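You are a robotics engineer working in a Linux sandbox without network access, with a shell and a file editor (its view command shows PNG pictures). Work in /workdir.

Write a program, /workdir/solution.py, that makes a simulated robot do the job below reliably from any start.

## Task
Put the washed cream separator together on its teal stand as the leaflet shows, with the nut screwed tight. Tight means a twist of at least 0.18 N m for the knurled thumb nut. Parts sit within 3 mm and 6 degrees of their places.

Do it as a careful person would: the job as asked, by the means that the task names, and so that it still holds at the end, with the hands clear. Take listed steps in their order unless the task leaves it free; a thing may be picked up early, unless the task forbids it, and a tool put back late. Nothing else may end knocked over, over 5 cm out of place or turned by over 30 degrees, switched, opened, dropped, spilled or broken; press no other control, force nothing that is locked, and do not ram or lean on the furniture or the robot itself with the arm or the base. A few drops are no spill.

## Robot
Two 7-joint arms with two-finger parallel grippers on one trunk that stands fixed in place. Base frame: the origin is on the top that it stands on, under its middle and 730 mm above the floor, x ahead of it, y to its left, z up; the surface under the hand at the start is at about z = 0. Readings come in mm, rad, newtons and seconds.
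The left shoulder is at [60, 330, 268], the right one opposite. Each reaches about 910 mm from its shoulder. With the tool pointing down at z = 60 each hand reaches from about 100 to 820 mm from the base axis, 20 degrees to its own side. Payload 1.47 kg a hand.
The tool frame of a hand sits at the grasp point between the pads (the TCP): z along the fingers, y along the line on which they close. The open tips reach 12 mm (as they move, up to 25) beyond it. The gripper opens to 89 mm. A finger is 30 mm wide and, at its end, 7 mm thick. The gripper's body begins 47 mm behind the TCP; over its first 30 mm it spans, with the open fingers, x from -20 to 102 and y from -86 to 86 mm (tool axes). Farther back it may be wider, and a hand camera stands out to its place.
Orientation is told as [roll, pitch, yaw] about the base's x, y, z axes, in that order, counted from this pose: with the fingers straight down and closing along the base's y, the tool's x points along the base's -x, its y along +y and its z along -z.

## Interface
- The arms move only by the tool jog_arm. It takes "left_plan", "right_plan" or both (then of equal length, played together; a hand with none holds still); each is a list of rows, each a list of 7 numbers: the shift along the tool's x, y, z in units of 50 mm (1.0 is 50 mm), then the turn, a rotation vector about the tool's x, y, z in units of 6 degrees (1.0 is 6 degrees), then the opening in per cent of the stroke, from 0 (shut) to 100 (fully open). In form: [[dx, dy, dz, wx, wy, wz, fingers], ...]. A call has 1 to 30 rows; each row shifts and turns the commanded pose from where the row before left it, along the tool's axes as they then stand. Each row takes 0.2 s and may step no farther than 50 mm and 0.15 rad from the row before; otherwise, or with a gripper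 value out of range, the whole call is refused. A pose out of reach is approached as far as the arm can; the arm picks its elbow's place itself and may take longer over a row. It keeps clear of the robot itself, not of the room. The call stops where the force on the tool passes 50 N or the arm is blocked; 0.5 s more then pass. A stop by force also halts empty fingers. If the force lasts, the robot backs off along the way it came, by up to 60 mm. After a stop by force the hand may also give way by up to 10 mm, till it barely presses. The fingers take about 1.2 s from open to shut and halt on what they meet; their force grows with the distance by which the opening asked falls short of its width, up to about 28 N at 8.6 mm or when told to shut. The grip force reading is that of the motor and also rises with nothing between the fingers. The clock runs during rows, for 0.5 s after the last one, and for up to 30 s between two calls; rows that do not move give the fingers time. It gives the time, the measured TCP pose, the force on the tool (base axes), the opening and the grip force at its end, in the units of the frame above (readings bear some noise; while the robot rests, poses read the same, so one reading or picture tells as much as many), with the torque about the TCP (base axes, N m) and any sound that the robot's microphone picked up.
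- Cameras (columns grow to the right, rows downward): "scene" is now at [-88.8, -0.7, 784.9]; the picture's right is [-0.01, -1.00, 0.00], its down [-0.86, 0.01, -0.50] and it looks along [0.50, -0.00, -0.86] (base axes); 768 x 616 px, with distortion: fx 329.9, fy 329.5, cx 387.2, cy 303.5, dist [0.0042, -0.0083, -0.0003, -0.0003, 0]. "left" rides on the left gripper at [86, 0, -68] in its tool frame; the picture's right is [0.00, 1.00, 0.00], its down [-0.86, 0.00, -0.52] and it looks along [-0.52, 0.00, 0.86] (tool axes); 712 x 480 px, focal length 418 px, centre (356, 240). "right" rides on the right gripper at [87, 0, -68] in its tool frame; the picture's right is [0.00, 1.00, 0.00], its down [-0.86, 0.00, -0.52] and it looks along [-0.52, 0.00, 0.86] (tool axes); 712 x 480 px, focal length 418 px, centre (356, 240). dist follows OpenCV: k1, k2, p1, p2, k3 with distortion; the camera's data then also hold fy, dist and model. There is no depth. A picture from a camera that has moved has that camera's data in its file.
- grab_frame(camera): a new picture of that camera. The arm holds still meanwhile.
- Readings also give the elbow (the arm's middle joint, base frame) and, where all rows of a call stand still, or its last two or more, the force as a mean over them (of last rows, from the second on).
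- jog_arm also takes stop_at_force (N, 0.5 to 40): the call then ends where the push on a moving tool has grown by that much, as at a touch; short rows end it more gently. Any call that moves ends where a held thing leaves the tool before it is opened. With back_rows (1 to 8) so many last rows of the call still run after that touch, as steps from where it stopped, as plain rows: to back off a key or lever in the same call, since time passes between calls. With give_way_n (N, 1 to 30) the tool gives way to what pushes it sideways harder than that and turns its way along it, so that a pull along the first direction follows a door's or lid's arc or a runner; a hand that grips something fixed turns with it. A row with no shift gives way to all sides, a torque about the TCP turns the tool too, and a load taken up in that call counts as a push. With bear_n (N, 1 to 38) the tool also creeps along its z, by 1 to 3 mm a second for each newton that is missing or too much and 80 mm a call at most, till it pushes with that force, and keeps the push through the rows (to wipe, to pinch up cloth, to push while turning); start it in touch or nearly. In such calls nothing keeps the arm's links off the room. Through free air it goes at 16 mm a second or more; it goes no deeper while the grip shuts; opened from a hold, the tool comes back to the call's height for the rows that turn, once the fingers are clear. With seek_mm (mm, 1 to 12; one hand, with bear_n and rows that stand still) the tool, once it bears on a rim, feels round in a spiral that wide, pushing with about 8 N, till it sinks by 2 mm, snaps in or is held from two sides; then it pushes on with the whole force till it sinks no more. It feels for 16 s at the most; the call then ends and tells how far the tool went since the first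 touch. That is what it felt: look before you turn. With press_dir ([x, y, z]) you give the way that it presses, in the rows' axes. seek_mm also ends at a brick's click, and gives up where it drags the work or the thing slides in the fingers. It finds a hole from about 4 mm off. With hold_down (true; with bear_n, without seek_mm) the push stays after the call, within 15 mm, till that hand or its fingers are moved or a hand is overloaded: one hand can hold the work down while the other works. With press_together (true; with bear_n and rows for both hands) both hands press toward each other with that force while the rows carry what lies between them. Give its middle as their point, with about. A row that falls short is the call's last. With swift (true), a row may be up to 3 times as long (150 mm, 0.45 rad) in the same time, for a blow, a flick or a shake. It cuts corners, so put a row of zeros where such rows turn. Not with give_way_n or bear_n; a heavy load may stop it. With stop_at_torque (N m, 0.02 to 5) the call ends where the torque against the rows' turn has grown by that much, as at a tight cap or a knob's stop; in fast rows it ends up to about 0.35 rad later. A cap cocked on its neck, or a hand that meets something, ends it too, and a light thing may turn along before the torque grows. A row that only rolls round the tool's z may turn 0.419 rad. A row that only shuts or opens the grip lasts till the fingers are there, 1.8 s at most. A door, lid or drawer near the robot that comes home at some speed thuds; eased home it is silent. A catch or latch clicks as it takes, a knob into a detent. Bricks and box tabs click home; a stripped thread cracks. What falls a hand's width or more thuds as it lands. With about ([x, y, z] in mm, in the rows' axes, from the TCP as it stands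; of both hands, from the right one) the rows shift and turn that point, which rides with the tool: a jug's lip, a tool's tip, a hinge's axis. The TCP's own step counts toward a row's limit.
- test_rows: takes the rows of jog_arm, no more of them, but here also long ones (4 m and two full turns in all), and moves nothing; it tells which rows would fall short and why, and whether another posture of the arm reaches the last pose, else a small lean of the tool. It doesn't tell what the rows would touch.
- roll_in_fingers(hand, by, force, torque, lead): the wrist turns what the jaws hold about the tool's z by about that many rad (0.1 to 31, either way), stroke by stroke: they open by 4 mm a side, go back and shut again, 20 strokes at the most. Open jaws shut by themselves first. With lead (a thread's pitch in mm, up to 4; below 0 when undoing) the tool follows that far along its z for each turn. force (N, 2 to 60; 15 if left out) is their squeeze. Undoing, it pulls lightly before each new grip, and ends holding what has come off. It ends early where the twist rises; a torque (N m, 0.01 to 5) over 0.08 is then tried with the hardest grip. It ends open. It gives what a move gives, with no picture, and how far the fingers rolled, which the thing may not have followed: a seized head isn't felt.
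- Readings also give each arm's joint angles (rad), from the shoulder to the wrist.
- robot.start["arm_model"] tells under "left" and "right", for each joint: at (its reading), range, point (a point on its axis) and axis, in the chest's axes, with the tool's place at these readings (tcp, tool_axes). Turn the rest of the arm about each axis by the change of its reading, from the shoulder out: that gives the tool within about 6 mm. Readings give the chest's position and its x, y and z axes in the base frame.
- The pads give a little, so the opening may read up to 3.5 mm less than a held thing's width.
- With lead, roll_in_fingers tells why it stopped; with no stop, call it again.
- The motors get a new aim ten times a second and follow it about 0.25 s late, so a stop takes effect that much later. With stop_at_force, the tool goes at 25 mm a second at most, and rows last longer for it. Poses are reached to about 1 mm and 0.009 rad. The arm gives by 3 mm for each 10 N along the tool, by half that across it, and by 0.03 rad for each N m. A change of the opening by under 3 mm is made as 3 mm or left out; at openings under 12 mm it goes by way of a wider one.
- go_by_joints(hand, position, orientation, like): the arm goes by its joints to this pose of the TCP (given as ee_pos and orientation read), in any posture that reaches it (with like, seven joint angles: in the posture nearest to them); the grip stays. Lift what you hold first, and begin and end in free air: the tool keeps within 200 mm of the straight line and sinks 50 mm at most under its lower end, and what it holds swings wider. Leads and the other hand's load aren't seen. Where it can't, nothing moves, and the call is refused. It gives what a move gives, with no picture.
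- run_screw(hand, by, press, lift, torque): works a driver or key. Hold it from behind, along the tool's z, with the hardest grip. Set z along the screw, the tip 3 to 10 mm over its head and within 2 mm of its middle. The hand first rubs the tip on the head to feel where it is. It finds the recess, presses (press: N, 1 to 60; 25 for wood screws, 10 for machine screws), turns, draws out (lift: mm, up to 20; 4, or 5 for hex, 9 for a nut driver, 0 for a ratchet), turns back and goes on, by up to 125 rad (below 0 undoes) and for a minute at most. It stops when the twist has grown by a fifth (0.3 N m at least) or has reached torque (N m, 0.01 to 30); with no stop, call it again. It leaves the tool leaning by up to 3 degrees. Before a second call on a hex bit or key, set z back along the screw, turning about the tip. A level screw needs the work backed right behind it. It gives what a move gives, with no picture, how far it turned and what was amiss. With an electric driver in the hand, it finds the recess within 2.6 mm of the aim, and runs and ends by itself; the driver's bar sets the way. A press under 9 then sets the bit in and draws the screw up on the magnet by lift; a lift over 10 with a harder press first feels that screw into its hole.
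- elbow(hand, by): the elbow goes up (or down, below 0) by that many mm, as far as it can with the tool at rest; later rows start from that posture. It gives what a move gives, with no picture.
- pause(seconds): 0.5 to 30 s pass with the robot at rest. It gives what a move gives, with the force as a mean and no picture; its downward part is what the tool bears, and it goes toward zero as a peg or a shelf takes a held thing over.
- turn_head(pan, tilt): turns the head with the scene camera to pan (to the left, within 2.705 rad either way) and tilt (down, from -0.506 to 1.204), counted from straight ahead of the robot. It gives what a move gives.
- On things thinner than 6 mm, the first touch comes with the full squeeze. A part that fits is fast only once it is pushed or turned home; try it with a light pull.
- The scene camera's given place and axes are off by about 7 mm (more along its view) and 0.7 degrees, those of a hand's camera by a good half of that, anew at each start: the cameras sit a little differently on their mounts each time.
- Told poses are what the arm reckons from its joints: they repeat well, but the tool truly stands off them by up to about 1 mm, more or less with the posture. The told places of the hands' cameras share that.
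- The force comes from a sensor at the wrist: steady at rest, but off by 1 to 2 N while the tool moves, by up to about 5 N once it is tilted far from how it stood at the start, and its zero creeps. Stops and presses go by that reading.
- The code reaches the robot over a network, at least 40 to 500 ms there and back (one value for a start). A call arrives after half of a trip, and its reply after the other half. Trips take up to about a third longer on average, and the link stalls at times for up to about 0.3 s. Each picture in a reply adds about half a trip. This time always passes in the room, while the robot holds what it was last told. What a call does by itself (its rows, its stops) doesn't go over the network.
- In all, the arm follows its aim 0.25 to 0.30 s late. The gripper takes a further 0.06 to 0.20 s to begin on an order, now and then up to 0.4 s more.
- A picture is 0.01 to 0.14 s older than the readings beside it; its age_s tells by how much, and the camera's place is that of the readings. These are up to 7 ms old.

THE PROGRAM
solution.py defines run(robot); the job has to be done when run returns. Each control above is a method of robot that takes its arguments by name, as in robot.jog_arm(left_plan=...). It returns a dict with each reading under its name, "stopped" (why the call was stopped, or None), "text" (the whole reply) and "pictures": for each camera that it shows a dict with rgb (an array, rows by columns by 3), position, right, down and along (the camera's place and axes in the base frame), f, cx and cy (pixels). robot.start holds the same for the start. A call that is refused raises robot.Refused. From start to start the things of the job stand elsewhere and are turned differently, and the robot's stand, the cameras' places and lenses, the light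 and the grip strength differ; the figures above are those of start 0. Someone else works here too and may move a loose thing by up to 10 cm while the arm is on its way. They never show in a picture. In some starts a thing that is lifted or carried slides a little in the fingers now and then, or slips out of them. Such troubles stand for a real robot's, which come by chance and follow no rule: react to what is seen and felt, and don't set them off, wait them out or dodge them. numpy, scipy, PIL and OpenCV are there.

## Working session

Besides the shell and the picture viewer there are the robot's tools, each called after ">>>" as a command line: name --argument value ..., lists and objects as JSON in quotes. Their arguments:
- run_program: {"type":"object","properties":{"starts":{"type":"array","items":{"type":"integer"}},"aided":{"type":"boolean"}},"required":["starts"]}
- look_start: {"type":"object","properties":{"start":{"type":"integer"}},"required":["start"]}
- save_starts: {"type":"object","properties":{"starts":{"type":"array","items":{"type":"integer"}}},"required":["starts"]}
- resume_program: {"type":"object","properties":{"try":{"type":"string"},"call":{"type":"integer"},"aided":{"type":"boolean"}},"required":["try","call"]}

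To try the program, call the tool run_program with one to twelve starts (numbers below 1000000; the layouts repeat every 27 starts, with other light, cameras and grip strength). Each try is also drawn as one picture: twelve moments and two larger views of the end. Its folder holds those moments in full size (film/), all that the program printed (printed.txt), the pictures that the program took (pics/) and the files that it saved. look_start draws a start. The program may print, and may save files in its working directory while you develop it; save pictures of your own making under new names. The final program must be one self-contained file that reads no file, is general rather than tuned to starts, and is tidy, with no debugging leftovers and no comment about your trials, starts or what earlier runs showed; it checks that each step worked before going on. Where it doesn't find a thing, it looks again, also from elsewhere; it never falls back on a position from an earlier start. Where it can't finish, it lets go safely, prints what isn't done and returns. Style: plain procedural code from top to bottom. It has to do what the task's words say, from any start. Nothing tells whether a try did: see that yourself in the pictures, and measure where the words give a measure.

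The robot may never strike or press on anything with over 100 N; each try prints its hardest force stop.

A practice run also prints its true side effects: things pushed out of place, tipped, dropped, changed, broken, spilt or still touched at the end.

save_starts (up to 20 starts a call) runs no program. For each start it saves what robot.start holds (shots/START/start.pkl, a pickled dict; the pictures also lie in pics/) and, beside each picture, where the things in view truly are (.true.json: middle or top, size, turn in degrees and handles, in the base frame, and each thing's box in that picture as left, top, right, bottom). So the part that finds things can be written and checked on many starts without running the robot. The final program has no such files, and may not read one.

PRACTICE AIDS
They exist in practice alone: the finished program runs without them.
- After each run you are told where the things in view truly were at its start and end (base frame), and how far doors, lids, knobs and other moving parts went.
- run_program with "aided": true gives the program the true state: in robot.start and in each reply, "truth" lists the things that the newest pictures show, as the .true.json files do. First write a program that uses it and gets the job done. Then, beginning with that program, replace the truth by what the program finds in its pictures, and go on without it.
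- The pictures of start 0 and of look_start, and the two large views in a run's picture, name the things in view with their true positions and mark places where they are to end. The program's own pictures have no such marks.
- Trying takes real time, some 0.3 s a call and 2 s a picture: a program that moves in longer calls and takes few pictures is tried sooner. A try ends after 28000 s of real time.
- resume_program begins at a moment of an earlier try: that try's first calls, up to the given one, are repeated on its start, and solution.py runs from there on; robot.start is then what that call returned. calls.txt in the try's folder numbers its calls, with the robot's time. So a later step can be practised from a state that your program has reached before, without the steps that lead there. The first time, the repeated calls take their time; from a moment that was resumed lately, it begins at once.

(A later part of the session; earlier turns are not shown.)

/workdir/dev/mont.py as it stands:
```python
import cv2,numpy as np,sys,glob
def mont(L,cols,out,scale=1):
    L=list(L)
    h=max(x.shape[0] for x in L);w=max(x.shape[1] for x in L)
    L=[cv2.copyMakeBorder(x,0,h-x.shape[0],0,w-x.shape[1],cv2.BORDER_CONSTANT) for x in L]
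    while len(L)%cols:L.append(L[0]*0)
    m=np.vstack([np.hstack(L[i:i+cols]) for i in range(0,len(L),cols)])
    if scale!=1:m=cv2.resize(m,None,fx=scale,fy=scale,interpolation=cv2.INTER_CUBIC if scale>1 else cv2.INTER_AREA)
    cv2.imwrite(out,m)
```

View /workdir/dev/a.png

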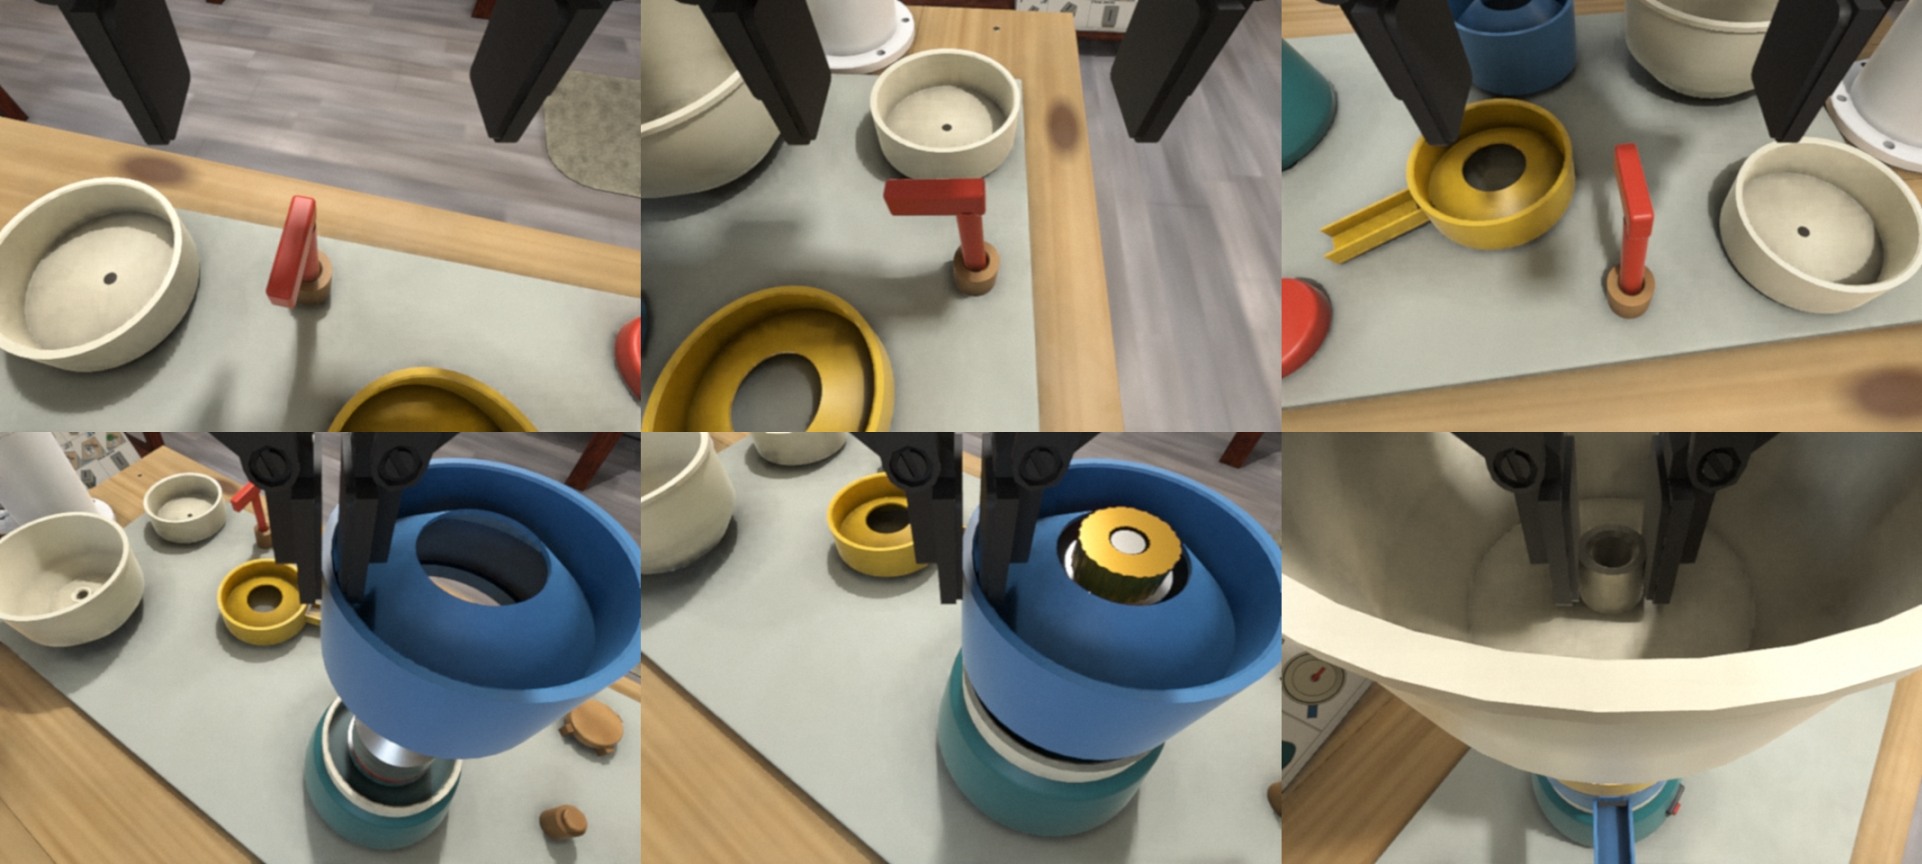

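```bash
cd /workdir; ls; ls runs | tail -5; cat dev/lib1.py
```

```text
dev
pics
runs
shots
solution.py
start0
023_start0
024_start0
025_start0
026_start0
027_start0
import numpy as np, cv2, json, pickle
from scipy.spatial.transform import Rotation as Rot
R0=np.diag([-1.,1.,-1.])
S={'cmd':{},'g':{'left':100,'right':100}}
def pose(h):
    r=S['r']
    return np.array(r[h+'_ee_pos'],float), Rot.from_euler('xyz',r[h+'_orientation']).as_matrix()@R0
def init(robot):
    S['robot']=robot;S['r']=robot.start
    for h in('left','right'):S['cmd'][h]=pose(h)
def down(yaw,tilt=0): return Rot.from_euler('yz',[tilt,yaw],degrees=True).as_matrix()@R0
def rpy(R): return Rot.from_matrix(R@R0).as_euler('xyz').tolist()
def say(h,tag=''):
    r=S['r']
    extra=[l[:230] for l in r['text'].split('\n') if not l.startswith(('left_','right_','chest','head','clock','left joints','right joints','stops so'))]
    extra=[e.replace('the force on the tool changed by as much as was asked','TOUCH').split('; the commanded')[0] for e in extra]
    print(tag,r[h+'_ee_pos'],np.degrees(r[h+'_orientation']).round(1).tolist(),'F',r[h+'_ft_force'],'w',r[h+'_gripper_width'],r[h+'_grasp_force'],*extra)
def call(name,h,**kw):
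    S['r']=getattr(S['robot'],name)(**kw);S['cmd'][h]=pose(h);say(h,name)
def move(h,p1,R1=None,g=None,step=45,turn=.14,tag=None,**kw):
    p,R=S['cmd'][h];p1=np.array(p1,float)
    if R1 is None:R1=R
    if g is not None:S['g'][h]=g
    w=Rot.from_matrix(R.T@R1).as_rotvec()
    n=max(1,int(np.ceil(max(np.linalg.norm(p1-p)/step,np.linalg.norm(w)/turn))))
    rs=[[*map(float,(R@Rot.from_rotvec(w*i/n).as_matrix()).T@(p1-p)/n/50),*map(float,np.degrees(w/n)/6),S['g'][h]] for i in range(n)]
    S['cmd'][h]=(p1,R1)
    for i in range(0,n,30):
        r=S['r']=S['robot'].jog_arm(**{h+'_plan':rs[i:i+30]},**kw)
        if r['stopped']:
            q,Q=pose(h)
            if "row's line" in r['stopped']:
                d=(p1-p)/np.linalg.norm(p1-p);S['cmd'][h]=(p+d*((q-p)@d),R1)
            else:S['cmd'][h]=(q,Q)
            break
    if tag or r['stopped'] or abs(pose(h)[0]-p1).max()>1.5:say(h,tag or f'to {p1.round(1)}')
def mz(h,z,**kw):
    p=S['cmd'][h][0];move(h,[p[0],p[1],z],**kw)
def grip(h,w):
    move(h,S['cmd'][h][0],g=w/.889,tag=f'grip{w}')
def spin(h,deg):
    n=int(np.ceil(abs(deg)/23));p,R=S['cmd'][h]
    S['r']=S['robot'].jog_arm(**{h+'_plan':[[0,0,0,0,0,-deg/n/6,S['g'][h]]]*n})
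    S['cmd'][h]=(p,R@Rot.from_euler('z',-deg,degrees=True).as_matrix())
def pic(h,n,both=False):
    if both:S['robot'].grab_frame(camera='left' if h=='right' else 'right')
    r=S['robot'].grab_frame(camera=h);p=pose(h)[0]
    T=sorted([t for t in r['truth'] if n in t['name']],key=lambda t:np.linalg.norm(p-t['centre']))
    print('   =',[(t['name'],t['centre'],t['yaw'],t['tilt'],t['foot_top_z']) for t in T[:1]])
from scipy.optimize import least_squares
def fk(h,q):
    m=S['robot'].start.get('arm_model',S.get('model'))[h];R=np.eye(3);t=np.zeros(3);pts=[]
    for a,b,ax,pt in zip(q,m['at'],m['axis'],m['point']):
        pts.append(R@pt+t);Q=cv2.Rodrigues(np.array(ax)*(a-b))[0];t=t+R@(pt-Q@pt);R=R@Q
    c=np.array([0,0,268.])
    return R@m['tcp']+t+c,R@np.array(m['tool_axes']).T,np.array(pts)+c
def ik(h,p,R,like,wt):
    like=np.array(like,float);lo,hi=np.array(S['robot'].start.get('arm_model',S.get('model'))[h]['range']).T
    def f(q):
        a,b,_=fk(h,q);return np.r_[a-p,200*cv2.Rodrigues(R.T@b)[0].ravel(),(q-like)*wt]
    s=least_squares(f,like,bounds=(lo+.05,hi-.05));return s.x,np.linalg.norm(s.fun[:6])
def goj(h,p,R,like,wt,tag='goj'):
    q,e=ik(h,np.array(p,float),R,like,np.array(wt));q0=np.array(S['r'][h+'_joint angles']);t0=S['r']['clock']
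    path=np.array([fk(h,q0+(q-q0)*t)[0] for t in np.linspace(0,1,11)])
    try:S['r']=S['robot'].go_by_joints(hand=h,position=[float(x) for x in p],orientation=rpy(R),like=q.tolist())
    except S['robot'].Refused as x:print('REFUSED',x);return move(h,p,R)
    S['cmd'][h]=(np.array(p,float),R);say(h,f'{tag} {np.round(p)}');print('     want',q.round(2),round(e,1),'got',S['r'][h+'_joint angles'],'zmin',path[:,2].min().round(),'dt',round(S['r']['clock']-t0,1))
def print(*a):
    open('log.txt','a').write(' '.join(map(str,a))+'\n')

TAB=[[370.6, -277.4, 323.4], [278.5, -665.8, 304.2], [368.8, -280.5, 324.3], [386.8, -254.0, 307.6], [384.1, -258.4, 346.7], [411.2, -315.6, 295.8], [387.2, -253.1, 306.8], [421.3, -322.3, 289.5], [395.4, -341.3, 377.3], [472.5, -404.8, 322.9], [404.1, -225.8, 312.1], [389.4, -250.2, 346.6], [352.0, -300.5, 367.4], [369.6, -279.0, 305.9], [390.6, -249.6, 331.4], [382.5, -260.5, 305.6], [415.3, -368.5, 328.9], [406.0, -272.9, 368.7], [346.8, -306.5, 352.4], [343.8, -309.7, 343.7], [327.1, -215.8, 379.3], [384.2, -323.1, 333.6], [381.2, -262.4, 313.5], [348.2, -304.7, 363.6], [421.2, -267.4, 341.5], [351.0, -302.5, 367.5], [333.0, -207.2, 349.8]]
def layout(): return int(np.linalg.norm(np.array(TAB)-S['robot'].start['right_ee_pos'],axis=1).argmin())
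def truth(n,r=None):
    return [t for t in (r or S['robot'].start)['truth'] if n in t['name']]
def sf(x,y):
    t=S.setdefault('stand',None) or truth('stand')[0];S['stand']=t;a=np.radians(t['yaw'])
    return [t['centre'][0]+x*np.cos(a)-y*np.sin(a),t['centre'][1]+x*np.sin(a)+y*np.cos(a)]
def tip(w): return 12+np.sqrt(55**2-(35.465-(88.9-w)/2)**2)-42.04
Z=np.array([0,0,1.])
def dirn(a): return np.array([np.cos(np.radians(a)),np.sin(np.radians(a)),0])
def lean(R,az,deg): return Rot.from_rotvec(np.cross(Z,dirn(az))*np.radians(deg)).as_matrix()@R
def path(h,P,**kw):
    p,R=S['cmd'][h];rows=[]
    for q in P:rows.append([*map(float,R.T@(q-p)/50),0,0,0,S['g'][h]]);p=q
    r=S['r']=S['robot'].jog_arm(**{h+'_plan':rows},**kw);S['cmd'][h]=pose(h) if r['stopped'] else (p,R)
    if r['stopped']:say(h,'path')
MODEL={'left': {'at': [0.65886, -0.11467, 0.07243, 1.95215, 0.0089, 1.30394, -2.41327], 'range': [[-3.05433, 3.05433], [-2.02458, 2.05949], [-3.05433, 3.05433], [-0.05236, 3.15905], [-3.05433, 3.05433], [-1.65806, 3.10669], [-3.05433, 3.05433]], 'point': [[60.0, 330.0, 0.0], [60.0, 330.0, 0.0], [33.5, 350.5, 291.1], [72.3, 315.7, 297.1], [333.6, 81.6, 281.5], [333.6, 81.6, 281.5], [390.3, 31.0, 184.5]], 'axis': [[0.0, 0.0, -1.0], [0.6122, 0.7907, 0.0], [0.0905, -0.07, -0.9934], [0.6675, 0.7446, 0.0083], [-0.7197, 0.6422, 0.2639], [0.6658, 0.7462, -0.0003], [0.0002, 0.0001, 1.0]], 'slides': [False, False, False, False, False, False, False], 'tcp': [390.3, 31.0, 34.7], 'tool_axes': [[-1.0, 0.0002, 0.0002], [0.0002, 1.0, -0.0001], [-0.0002, -0.0001, -1.0]]}, 'right': {'at': [1.07233, -0.7456, -0.62046, 2.25601, -0.40614, 1.53275, -2.53719], 'range': [[-3.05433, 3.05433], [-2.02458, 2.05949], [-3.05433, 3.05433], [-0.05236, 3.15905], [-3.05433, 3.05433], [-1.65806, 3.10669], [-3.05433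, 3.05433]], 'point': [[60.0, -330.0, 0.0], [60.0, -330.0, 0.0], [-35.0, -504.6, 215.3], [6.8, -491.6, 244.3], [307.9, -320.6, 302.5], [307.9, -320.6, 302.5], [370.4, -277.4, 205.6]], 'axis': [[0.0, 0.0, 1.0], [-0.8783, 0.478, 0.0], [-0.3243, -0.5959, 0.7347], [-0.5104, 0.7641, 0.3945], [0.8219, 0.5684, -0.0376], [-0.5688, 0.8225, -0.0003], [0.0005, -0.0001, -1.0]], 'slides': [False, False, False, False, False, False, False], 'tcp': [370.5, -277.4, 55.8], 'tool_axes': [[-1.0, -0.0006, -0.0005], [-0.0006, 1.0, -0.0001], [0.0005, -0.0001, -1.0]]}}
def see(h,n):
    T=truth(n,S['robot'].grab_frame(camera=h));T.sort(key=lambda t:np.linalg.norm(pose(h)[0]-t['centre']))
    if T:t=T[0];print('   =',n,t['centre'],t['tilt'],t['foot_top_z'],t['yaw']);return np.array(t['centre'])
```

```bash
cd /workdir; cat dev/e.py; cat dev/last.sh; cat dev/lp.py; cat dev/measure.py; ls dev
```

```text
def run(robot):
    init(robot);h='right';S['g'][h]=50;S['model']=MODEL
    s=np.array([418.9,-65.1,0.]);W=[.01,.01,1,.01,.01,.01,.01]
    mz(h,300);goj(h,[620,-300,300],down(180),[0,.5,0,1.6,0,1,0],W)
    h='left';L=[-.7,0,0,2,0,1,0]
    t=np.array([342,240,90])
    for yw in(60,140,220):
        goj(h,t+Z*70+dirn(yw)*10,down(yw),L,W);see(h,'stopper')
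    print(truth('stopper',robot.grab_frame(camera=h)))
    for n,c,top,y0,y1,dz in [('skim',[223.8,41.2,0],70,47,82,84),('cream',[330.5,133.4,0],48,67,207,136),('chamber',[236,311,0],52,137,137,166)]:
        R=down(y0);p=np.array(c)+R[:,1]*47.7
        goj(h,p+Z*200,R,L,W);grip(h,18);mz(h,top+35);mz(h,top+25-14,step=3,stop_at_force=3,tag='in');
        if S['r']['stopped']:mz(h,pose(h)[0][2]+1.5)
        zg=pose(h)[0][2];grip(h,0);mz(h,zg+30,step=8);mz(h,zg+215,tag='up');see(h,n)
        R=down(y1);move(h,s+R[:,1]*47.7+Z*(zg+215),R,step=30);see(h,n);mz(h,zg+dz+20,step=5,stop_at_force=4);see(h,n);mz(h,zg+dz-8,step=3,stop_at_force=5,tag='down');print('dz',pose(h)[0][2]-zg);see(h,n)
        grip(h,16);mz(h,300);see(h,n)
    n='milk float';c=np.array([480,110.5,0]);goj(h,c+Z*300,down(137),L,W);grip(h,72);mz(h,60);mz(h,40,step=4,stop_at_force=3);grip(h,0);mz(h,270);move(h,s+Z*270);see(h,n);mz(h,200,step=4,stop_at_force=3,tag='down');grip(h,61);mz(h,300);see(h,n)
    n='milk tank';c=np.array([124.1,168.7,0]);goj(h,c+Z*280,down(170),[-1.2,-.8,0,2.6,0,1,0],W);grip(h,40);mz(h,140,tag='above');see(h,n);mz(h,54,step=4,stop_at_force=3,tag='in');print(S['r']['left_joint angles']);grip(h,0);see(h,n);mz(h,80,step=6);mz(h,300,tag='up');see(h,n)
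    move(h,s+Z*300,step=30);see(h,n);mz(h,240,step=3,stop_at_force=5,tag='down');grip(h,36);mz(h,380);see(h,n)
#!/bin/bash
# usage: last.sh [n]  -> logs of the newest n run folders
cd /workdir; for d in $(ls -dt runs/* | head -${1:-1} | sort); do echo $d; cat $d/log.txt | cut -c1-${2:-170}; done
import glob,cv2,sys,os
from mont import mont
d=max(glob.glob('/workdir/runs/*'),key=os.path.getmtime)
F=[f for f in sorted(glob.glob(d+'/pics/*.png')) if '/000_' not in f]
I=eval(sys.argv[1]) if len(sys.argv)>1 else range(len(F))
sc=float(sys.argv[2]) if len(sys.argv)>2 else 1
full=len(sys.argv)>3
mont([cv2.imread(F[i])[::-1,::-1] if full else cv2.imread(F[i])[::-1,::-1][40:320,176:536] for i in I],3 if full else 4,'/workdir/dev/a.png',sc)
import numpy as np,cv2,glob,pickle
from tri import load
from mont import mont
from scipy.optimize import least_squares
from scipy.spatial.transform import Rotation as Rot
from scipy.ndimage import map_coordinates
F=[f[:-4] for f in sorted(glob.glob('../runs/005_start0/pics/*.png'))[3:]]
pics=[load(f) for f in F]
for p,f in zip(pics,F):
    p['h']=0 if 'left' in f else 1
    p['img']=cv2.GaussianBlur(p['rgb'].astype(np.float32),(0,0),0.7)
    p['R']=Rot.from_matrix(np.array([p['right'],p['down'],p['along']])).as_matrix()
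# name: xy, views, profile (r,z abs, fit?)
M={
'stand':((419,-65),[4,5,6,7,8,9,12],[(68,14,0),(58,86,0),(51,88,0),(51,103,1),(46.5,103,1),(46.5,88,0),(10,88,0),(10,93,0),(32,93,0),(32,100,1),(23.8,100,1),(23.3,103,1),(6,103,1),(5.5,179,1),(0,179,0)]),
'nut':((532,35),[7,8,9,10,12,4],[(14,12,1),(14,24,1),(5.5,25,1),(5.5,12,1)]),
'float':((480,111),[10,11,12,7,8],[(0,12,0),(27.5,13,1),(27.5,26,1),(0,28,0)]),
'cream':((329,134),[16,17,18,13,14,15],[(46,12,0),(51,18,1),(51,48,1),(46.5,48,1),(46.5,20,0),(40,20,0),(20,38,1),(19.9,37,0)]),
'chamber':((236,311),[19,20,21,22],[(46,12,0),(51,18,1),(51,52,1),(46.5,52,1),(46.5,20,1),(3.5,16,1)]),
'tank':((124,169),[22,23,24],[(46,12,0),(70,40,0),(73,90,0),(75,91,1),(75,94,1),(70,94,1),(66,42,0),(42,18,0),(10,18,0),(10.5,38,1),(6.5,38,1),(6.5,18,0)]),
'skim':((224,42),[25,26,27,18],[(46,12,0),(51,18,1),(51,70,1),(46.5,70,1),(46.5,50,0),(40,50,0),(21,68,1),(20.9,67,0)]),
'seal':((631,-57),[28,29,38],[(29.5,26,1),(29.5,29,1),(25,29,1),(25,26,0),(23,26,0),(22.5,32,1),(0,32,0)]),
'dist':((695,-117),[30,31,39],[(25,12,0),(25,15,1),(11.7,25,1),(10,24,0),(10,57,1),(7.5,58,1),(7,24,0)]),
'disc':((624,-194),[32,33,40],[(26,30,1),(14,43,1),(11,43,1),(11,40,0),(9.5,40,0),(9.2,46,1),(0,46,0)]),
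'hood':((752,-314),[34,35,41],[(30,12,1),(30,47,1),(18,60,1),(17.5,77,1),(6.7,77,1),(6.7,60,1)]),
'brass':((681,-391),[36,37,42],[(26,30,1),(13,43,1),(13,57,1),(10.5,58,1),(10.5,40,0)]),
}
def occluded(X,eye,prof,c):
    o=X-np.r_[c,0];d=eye-X;d/=np.linalg.norm(d,axis=1)[:,None]
    hit=np.zeros(len(X),bool)
    for (r0,z0),(r1,z1) in zip(prof[:-1],prof[1:]):
        if abs(z1-z0)<1e-2:z1=z0+1e-2
        k=(r1-r0)/(z1-z0);rr=r0+k*(o[:,2]-z0)
        a=d[:,0]**2+d[:,1]**2-(k*d[:,2])**2;b=o[:,0]*d[:,0]+o[:,1]*d[:,1]-rr*k*d[:,2];cc=o[:,0]**2+o[:,1]**2-rr**2
        D=b*b-a*cc
        for s in(-1,1):
            t=(-b+s*np.sqrt(np.maximum(D,0)))/a;z=o[:,2]+t*d[:,2]
            hit|=(D>0)&(t>0.8)&((z-z0)*(z-z1)<=0)
    return hit
def proj(p,cal,X):
    Y=(X-p['position'])@p['R'].T-cal[:3];Y=Y@Rot.from_rotvec(cal[3:6]/100).as_matrix()
    xy=Y[:,:2]/Y[:,2:]
    xy=xy*(1+cal[7]/100*(xy**2).sum(1,keepdims=True))
    return xy*p['f']*(1+cal[6]/100)+[p['cx']-.5,p['cy']-.5]
x0=[0]*16;idx={}
for n,(c,vs,pr) in M.items():
    idx[n]=len(x0);x0+=list(c)+[v for r,z,f in pr for v in (r,z)]
x0=np.array(x0,float);x=x0.copy()
def get(x,n):
    i=idx[n];return x[i:i+2],x[i+2:i+2+2*len(M[n][2])].reshape(-1,2)
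def pts(x,n,k,a):
    c,pr=get(x,n);return np.c_[c[0]+pr[k,0]*np.cos(a),c[1]+pr[k,0]*np.sin(a),pr[k,1]]
for it,w in enumerate([14,10,6,4,3,3,3,3,2.5,2.5]):
    obs=[]
    for n,(c,vs,pr0) in M.items():
        c,pr=get(x,n)
        ks=[i for i,q in enumerate(pr0) if q[2]]
        k=np.repeat(ks,60);a=np.tile(np.arange(60)*np.pi/30,len(ks))
        for v in vs:
            p=pics[v];cal=x[8*p['h']:8*p['h']+8]
            X=pts(x,n,k,a);uv=proj(p,cal,X);t=proj(p,cal,pts(x,n,k,a+.01))-uv;t/=np.linalg.norm(t,axis=1)[:,None];nn=t[:,::-1]*[1,-1]
            ok=~occluded(X,p['position'],pr,c)&(uv[:,0]>15)&(uv[:,0]<697)&(uv[:,1]>15)&(uv[:,1]<465)&~((uv[:,1]>310)&(abs(uv[:,0]-356)>140))
            s=np.arange(-w,w+.01,.25);q=uv[:,None]+nn[:,None]*s[None,:,None]
            g=np.sqrt(sum(np.gradient(map_coordinates(p['img'][...,ch],[q[...,1],q[...,0]],order=3,prefilter=False),axis=1)**2 for ch in range(3)))*4
            j=(g*np.exp(-(s/w)**2*(1 if it<8 else 0))).argmax(1);ok&=(g[np.arange(len(j)),j]>6)&(j>0)&(j<len(s)-1)
            obs.append((n,v,k[ok],a[ok],nn[ok],(uv+nn*s[j][:,None])[ok]))
    wt=np.full(len(x),0.3 if it>3 else 20.);wt[:16]=0.2
    wt[[6,7,14,15]]=1000
    if it<5:wt[[3,4,5,11,12,13]]=3
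    def res(x):
        return np.concatenate([((proj(pics[v],x[8*pics[v]['h']:][:8],pts(x,n,k,a))-m)*nn).sum(1) for n,v,k,a,nn,m in obs])
    r=res(x);J=np.array([(res(x+np.eye(len(x))[i]*.01)-r)/.01 for i in range(len(x))]).T
    dx=np.zeros(len(x))
    for _ in range(20):
        e=r+J@dx;W=1/(1+(e/(w/5))**2)
        dx=-np.linalg.solve(J.T@(J*W[:,None])+np.diag(wt**2),J.T@(W*r)+wt**2*(x-x0))
    x=x+dx
    print(it,np.median(abs(e)).round(2),x[:16].round(2))
for n in M:
    c,pr=get(x,n);print(n,c.round(1),[tuple(q.round(1).tolist()) for q,f in zip(pr,M[n][2]) if f[2]])
pickle.dump(x[:16],open('cal005.pkl','wb'))
out=[]
for n,v in [('stand',5),('stand',6),('cream',17),('tank',24),('skim',26),('chamber',21),('hood',41),('dist',39)]:
    p=pics[v];im=cv2.resize(p['rgb'][...,::-1],None,fx=2,fy=2,interpolation=cv2.INTER_CUBIC)
    for o in obs:
        if o[:2]==(n,v):
            for u in proj(p,x[8*p['h']:][:8],pts(x,n,o[2],o[3])):cv2.circle(im,tuple(np.round(u*2+.5).astype(int)),1,(255,0,255),-1)
    out.append(im[::-1,::-1][200:760,430:1030])
mont(out,4,'a.png',.8)
a.png
arm.py
b.png
c.png
cal005.pkl
e.py
geo.py
last.sh
layouts.py
leaf.pkl
leaf.py
lib0.py
lib1.py
lp.py
m0.png
m1.png
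m2.png
measure.py
mont.py
tri.py
```

```bash
cd /workdir; dev/last.sh 1 260; cat runs/027_start0/calls.txt | tail -75 | cut -c1-110; cat dev/tri.py dev/mont.py
```

```text
runs/027_start0
goj [ 620 -300  300] [620.1, -299.3, 300.5] [0.1, 0.0, -179.9] F [0.5, -0.4, 0.1] w 43.9 0.1
     want [0.05 0.29 0.   1.47 0.   1.39 0.05] 0.0 got [0.087, 0.29, -0.038, 1.464, 0.009, 1.388, 0.047] zmin 300.0 dt 2.8
goj [347. 249. 160.] [347.3, 248.7, 160.7] [-0.1, -0.1, 59.9] F [0.2, -0.1, 0.2] w 88.8 0.0
     want [ 0.23 -0.52  0.04  2.73  0.03  0.93 -1.84] 0.0 got [0.255, -0.518, 0.021, 2.724, 0.012, 0.932, -1.831] zmin 160.0 dt 2.7
   = stopper [326.0, 239.0, 58.0] 5 [10.0, 107.0] -133.0
goj [334. 246. 160.] [334.9, 246.1, 159.8] [0.1, 0.1, 140.2] F [0.2, -0.4, 0.1] w 88.8 0.1
     want [-0.13 -0.61  0.42  2.75  0.29  0.98 -0.64] 0.0 got [-0.115, -0.609, 0.407, 2.751, 0.279, 0.977, -0.63] zmin 160.0 dt 2.8
   = stopper [326.0, 239.0, 58.0] 5 [10.0, 107.0] -133.0
goj [334. 234. 160.] [335.1, 233.4, 160.2] [0.1, 0.2, -139.9] F [0.1, 0.1, 0.2] w 88.8 0.0
     want [ 0.34 -0.55  0.    2.75  0.    0.94  1.04] 0.0 got [0.316, -0.548, 0.023, 2.749, 0.012, 0.939, 1.028] zmin 160.0 dt 3.3
   = stopper [326.0, 239.0, 58.0] 5 [10.0, 107.0] -133.0
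[{'name': 'tank stopper', 'centre': [326.0, 239.0, 58.0], 'size': [42.0, 12.0, 94.0], 'yaw': -133.0, 'tilt': 5, 'foot_top_z': [10.0, 107.0]}]
goj [189.  74. 200.] [189.5, 73.5, 200.9] [0.1, -0.2, 46.8] F [0.3, -0.1, 0.4] w 88.8 0.1
     want [ 1.1  -0.62  0.    2.68  0.    1.09 -1.22] 0.0 got [1.098, -0.621, 0.009, 2.67, 0.002, 1.094, -1.22] zmin 160.0 dt 4.5
grip18 [189.7, 73.7, 200.6] [0.1, -0.2, 46.9] F [0.3, -0.2, 0.3] w 18.5 0.0
in [189.5, 73.3, 85.7] [0.0, 0.1, 46.9] F [-0.4, 0.5, 1.5] w 17.9 0.1 stopped in row 8 (left hand): TOUCH
grip0 [189.5, 73.5, 87.3] [0.0, 0.1, 47.0] F [0.3, 0.0, 0.4] w 6.0 27.3
up [189.2, 74.0, 301.9] [0.1, 0.1, 46.9] F [0.2, -0.4, -0.2] w 6.0 27.4
   = skim [246.0, 21.0, 256.0] 0 [227.0, 286.0] -43.0
   = skim [449.0, -69.0, 256.0] 0 [227.0, 286.0] -8.0
   = skim [449.0, -69.0, 145.0] 1 [115.0, 175.0] -8.0
down [371.6, -58.8, 171.1] [0.1, 0.1, 81.9] F [0.2, 0.3, 0.8] w 6.0 27.5 stopped in row 10 (left hand): TOUCH
dz 83.69999999999999
   = skim [449.0, -69.0, 125.0] 0 [96.0, 154.0] -8.0
grip16 [371.4, -58.6, 171.1] [0.2, 0.1, 81.9] F [0.3, 0.0, 0.2] w 16.0 0.1
   = skim [449.0, -69.0, 125.0] 0 [96.0, 154.0] -8.0
goj [287. 152. 200.] [286.0, 151.9, 199.1] [0.0, 0.2, 66.9] F [0.0, -0.2, 0.4] w 16.0 0.1
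     want [ 0.5  -0.63  0.15  2.67  0.1   1.09 -1.39] 0.0 got [0.513, -0.625, 0.138, 2.674, 0.094, 1.089, -1.391] zmin 200.0 dt 2.7
grip18 [286.2, 151.6, 199.2] [0.1, 0.1, 66.9] F [0.0, -0.2, 0.3] w 18.9 0.0
in [286.7, 151.6, 58.5] [0.1, 0.1, 67.0] F [0.3, -0.3, 0.0] w 18.9 0.1
grip0 [286.6, 151.8, 58.2] [0.1, 0.1, 67.0] F [0.5, -0.1, 0.1] w 6.0 27.7
up [286.3, 152.2, 273.0] [0.2, 0.1, 67.0] F [0.2, -0.3, -0.3] w 6.0 27.3
   = cream [358.0, 122.0, 245.0] 0 [226.0, 263.0] -23.0
   = cream [405.0, -38.0, 245.0] 0 [227.0, 263.0] 117.0
   = cream [405.0, -38.0, 186.0] 0 [167.0, 204.0] 117.0
down [440.5, -108.6, 194.2] [-0.1, 0.2, -152.8] F [-0.2, 0.0, 1.1] w 6.0 27.1 stopped in row 10 (left hand): TOUCH
dz 135.7
   = cream [405.0, -39.0, 166.0] 0 [148.0, 184.0] 117.0
grip16 [440.7, -107.5, 194.2] [-0.1, 0.2, -152.8] F [-0.1, -0.3, 0.4] w 16.0 0.1
   = cream [405.0, -38.0, 166.0] 0 [148.0, 184.0] 117.0
goj [203. 276. 200.] [203.4, 275.9, 200.3] [0.0, -0.1, 136.9] F [0.0, -0.2, 0.2] w 16.0 0.0
     want [ 0.36 -1.31  0.    2.95  0.    1.5  -0.39] 0.0 got [0.358, -1.309, 0.002, 2.951, 0.002, 1.501, -0.393] zmin 200.0 dt 4.4
grip18 [203.4, 275.9, 200.3] [0.0, -0.1, 136.9] F [-0.1, -0.2, 0.2] w 18.9 0.1
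in [205.4, 275.4, 76.9] [0.0, -0.1, 136.9] F [0.3, -0.2, 0.1] w 18.9 0.0 left hand out of reach, approached as far as the arm can: row 5 (row 5: joint 2, 4 at its end (1 is at the shoulder); short by 5.0 mm and 0.0 rad)
grip0 [205.4, 275.3, 76.9] [0.0, -0.1, 136.9] F [0.2, -0.3, 0.2] w 0.0 22.2
to [203.5 276.1 106.9] [205.8, 274.8, 120.6] [0.0, -0.1, 136.9] F [0.3, 0.1, 0.5] w 0.0 23.0
up [206.7, 274.3, 305.6] [0.2, -0.4, 136.9] F [0.1, -0.2, -0.1] w 0.0 23.5
   = chamber [236.0, 311.0, 32.0] 0 [12.0, 52.0] 137.0
to [ 386.4 -100.   291.9] [389.6, -101.1, 302.3] [0.2, -0.4, 136.9] F [0.3, -0.1, 0.3] w 0.0 23.0
   = chamber [236.0, 311.0, 32.0] 0 [12.0, 52.0] 137.0
to [ 386.4 -100.   262.9] [389.8, -101.4, 274.7] [0.2, -0.4, 136.9] F [0.2, -0.2, 0.2] w 0.0 22.9
   = chamber [236.0, 311.0, 32.0] 0 [12.0, 52.0] 137.0
down [390.1, -100.8, 246.4] [0.2, -0.5, 136.9] F [0.5, -0.1, 0.3] w 0.0 22.4
dz 169.5
   = chamber [236.0, 311.0, 32.0] 0 [12.0, 52.0] 137.0
grip16 [389.9, -100.8, 246.1] [0.2, -0.4, 136.9] F [0.3, 0.0, 0.4] w 16.0 0.2
to [ 386.4 -100.   300. ] [390.9, -100.9, 311.5] [0.3, -0.4, 137.0] F [0.1, -0.2, 0.3] w 16.0 0.1
   = chamber [236.0, 311.0, 32.0] 0 [12.0, 52.0] 137.0
goj [480. 110. 300.] [480.0, 110.8, 299.8] [0.1, 0.1, 136.9] F [0.3, -0.2, -0.1] w 16.0 0.1
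     want [ 0.48 -0.02  0.    1.85  0.    1.31 -0.27] 0.0 got [0.621, -0.019, -0.14, 1.857, 0.0, 1.304, -0.271] zmin 300.0 dt 4.4
grip72 [480.1, 110.8, 299.9] [0.1, 0.1, 136.9] F [0.5, -0.3, 0.0] w 71.6 0.2
grip0 [480.3, 110.5, 40.4] [0.0, 0.1, 136.9] F [0.0, -0.1, 0.6] w 56.0 27.5
   = milk float [418.0, -65.0, 250.0] 0 [242.0, 258.0] 137.0
down [419.1, -65.4, 208.3] [0.1, 0.1, 136.9] F [0.3, 0.2, 0.8] w 56.0 27.4 stopped in row 18 (left hand): TOUCH
grip61 [419.1, -65.4, 208.2] [0.1, 0.1, 136.9] F [0.4, 0.0, 0.1] w 60.5 0.1
   = milk float [419.0, -65.0, 188.0] 0 [180.0, 196.0] 137.0
REFUSED it found no way there; nothing moved
grip40 [124.0, 169.0, 279.9] [-0.2, 0.0, 169.9] F [0.3, -0.2, 0.1] w 39.6 0.1
above [124.2, 169.2, 140.3] [-0.3, 0.0, 169.9] F [0.0, -0.3, 0.2] w 39.6 0.1
   = milk tank [124.0, 169.0, 53.0] 0 [12.0, 93.0] 137.0
in [124.2, 168.7, 54.4] [-0.1, -0.1, 170.0] F [0.2, -0.4, 0.2] w 39.6 0.2
[1.936, -1.531, -1.283, 3.157, -1.279, 1.527, 1.777]
grip0 [123.8, 168.8, 54.3] [-0.1, -0.1, 170.0] F [-0.2, -0.8, 0.3] w 21.6 27.8
   = milk tank [124.0, 169.0, 53.0] 0 [12.0, 93.0] 137.0
up [124.1, 168.8, 301.0] [-0.1, -0.1, 170.0] F [0.4, -0.2, -0.8] w 21.6 27.9
   = milk tank [125.0, 169.0, 299.0] 0 [258.0, 339.0] 137.0
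   = milk tank [420.0, -65.0, 298.0] 0 [257.0, 339.0] 137.0
down [419.4, -65.3, 240.5] [0.0, -0.1, 170.0] F [0.2, -0.3, -0.8] w 21.6 27.8
grip36 [419.6, -65.4, 240.2] [0.0, -0.1, 170.0] F [0.2, -0.1, 0.4] w 36.0 0.1
   = milk tank [422.0, -65.0, 230.0] 0 [190.0, 271.0] 138.0
244 544.3 s jog_arm
245 545.9 s jog_arm
246 547.7 s jog_arm
247 548.0 s grab_frame
248 551.3 s jog_arm
249 551.6 s grab_frame
250 557.2 s jog_arm
251 557.5 s grab_frame
252 560.5 s jog_arm
253 560.8 s grab_frame
254 562.3 s jog_arm
255 564.5 s jog_arm
256 564.8 s grab_frame
257 567.2 s go_by_joints
258 568.8 s jog_arm
259 570.2 s jog_arm
260 572.6 s jog_arm
261 574.2 s jog_arm
262 575.8 s jog_arm
263 577.7 s jog_arm
264 578.0 s grab_frame
265 582.5 s jog_arm
266 582.9 s grab_frame
267 586.4 s jog_arm
268 586.7 s grab_frame
269 589.5 s jog_arm
270 589.9 s grab_frame
271 591.2 s jog_arm
272 592.6 s jog_arm
273 592.9 s grab_frame
274 597.0 s go_by_joints
275 598.5 s jog_arm
276 600.8 s jog_arm
277 602.6 s jog_arm
278 604.0 s jog_arm
279 606.0 s jog_arm
280 608.1 s jog_arm
281 608.3 s grab_frame
282 612.9 s jog_arm
283 613.2 s grab_frame
284 616.1 s jog_arm
285 616.4 s grab_frame
286 619.4 s jog_arm
287 619.7 s grab_frame
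288 621.3 s jog_arm
289 622.5 s jog_arm
290 622.8 s grab_frame
291 626.9 s go_by_joints
292 628.7 s jog_arm
293 630.7 s jog_arm
294 632.5 s jog_arm
295 634.6 s jog_arm
296 637.0 s jog_arm
297 638.9 s jog_arm
298 639.3 s grab_frame
299 643.8 s jog_arm
300 645.0 s jog_arm
301 646.4 s jog_arm
302 646.8 s grab_frame
303 649.9 s jog_arm
304 651.3 s jog_arm
305 653.1 s jog_arm
306 653.4 s grab_frame
307 659.2 s jog_arm
308 660.9 s jog_arm
309 661.2 s grab_frame
310 663.1 s jog_arm
311 665.0 s jog_arm
312 665.2 s grab_frame
313 668.8 s jog_arm
314 669.1 s grab_frame
315 674.0 s jog_arm
316 675.5 s jog_arm
317 677.9 s jog_arm
318 678.2 s grab_frame
import cv2,json,numpy as np,sys
def load(path):
    p=json.load(open(path+'.json'));p['rgb']=cv2.imread(path+'.png')[...,::-1].copy()
    for k in ['position','right','down','along']:p[k]=np.array(p[k],float)
    return p
def P(p):
    R=np.array([p['right'],p['down'],p['along']]);K=np.array([[p['f'],0,p['cx']],[0,p.get('fy',p['f']),p['cy']],[0,0,1]])
    return K@np.c_[R,-R@p['position']]
def proj(p,X):
    X=np.asarray(X,float);h=X@P(p)[:,:3].T+P(p)[:,3];return h[...,:2]/h[...,2:]
def tri(ps,uvs):
    A=[]
    for p,(u,v) in zip(ps,uvs):
        M=P(p);A+= [u*M[2]-M[0],v*M[2]-M[1]]
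    A=np.array(A);return np.linalg.lstsq(A[:,:3],-A[:,3],rcond=None)[0]
if __name__=='__main__':
    a=load('runs/004_start0/pics/011_left');b=load('runs/004_start0/pics/018_left')
    s=cv2.SIFT_create();ka,da=s.detectAndCompute(a['rgb'],None);kb,db=s.detectAndCompute(b['rgb'],None)
    X=[]
    for m,n in cv2.BFMatcher().knnMatch(da,db,k=2):
        if m.distance<0.7*n.distance:
            x=tri([a,b],[ka[m.queryIdx].pt,kb[m.trainIdx].pt])
            if np.linalg.norm(proj(a,x)-ka[m.queryIdx].pt)<2 and np.linalg.norm(x-[415,-480,150])<300:X.append(x)
    X=np.array(X)
    for i in range(5):
        c=X.mean(0);n=np.linalg.svd(X-c)[2][2];e=(X-c)@n;X=X[abs(e)<2.5*e.std()]
    print(len(X),c,n,e.std())
    from geo import ray
    for p,u,v in [(a,701,81),(b,524,443),(a,0,155),(b,440,370),(b,322,365),(b,195,365)]:
        d=ray(p,u,v);print(p['position']+d*((c-p['position'])@n)/(d@n))
import cv2,numpy as np,sys,glob
def mont(L,cols,out,scale=1):
    L=list(L)
    h=max(x.shape[0] for x in L);w=max(x.shape[1] for x in L)
    L=[cv2.copyMakeBorder(x,0,h-x.shape[0],0,w-x.shape[1],cv2.BORDER_CONSTANT) for x in L]
    while len(L)%cols:L.append(L[0]*0)
    m=np.vstack([np.hstack(L[i:i+cols]) for i in range(0,len(L),cols)])
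    if scale!=1:m=cv2.resize(m,None,fx=scale,fy=scale,interpolation=cv2.INTER_CUBIC if scale>1 else cv2.INTER_AREA)
    cv2.imwrite(out,m)
```

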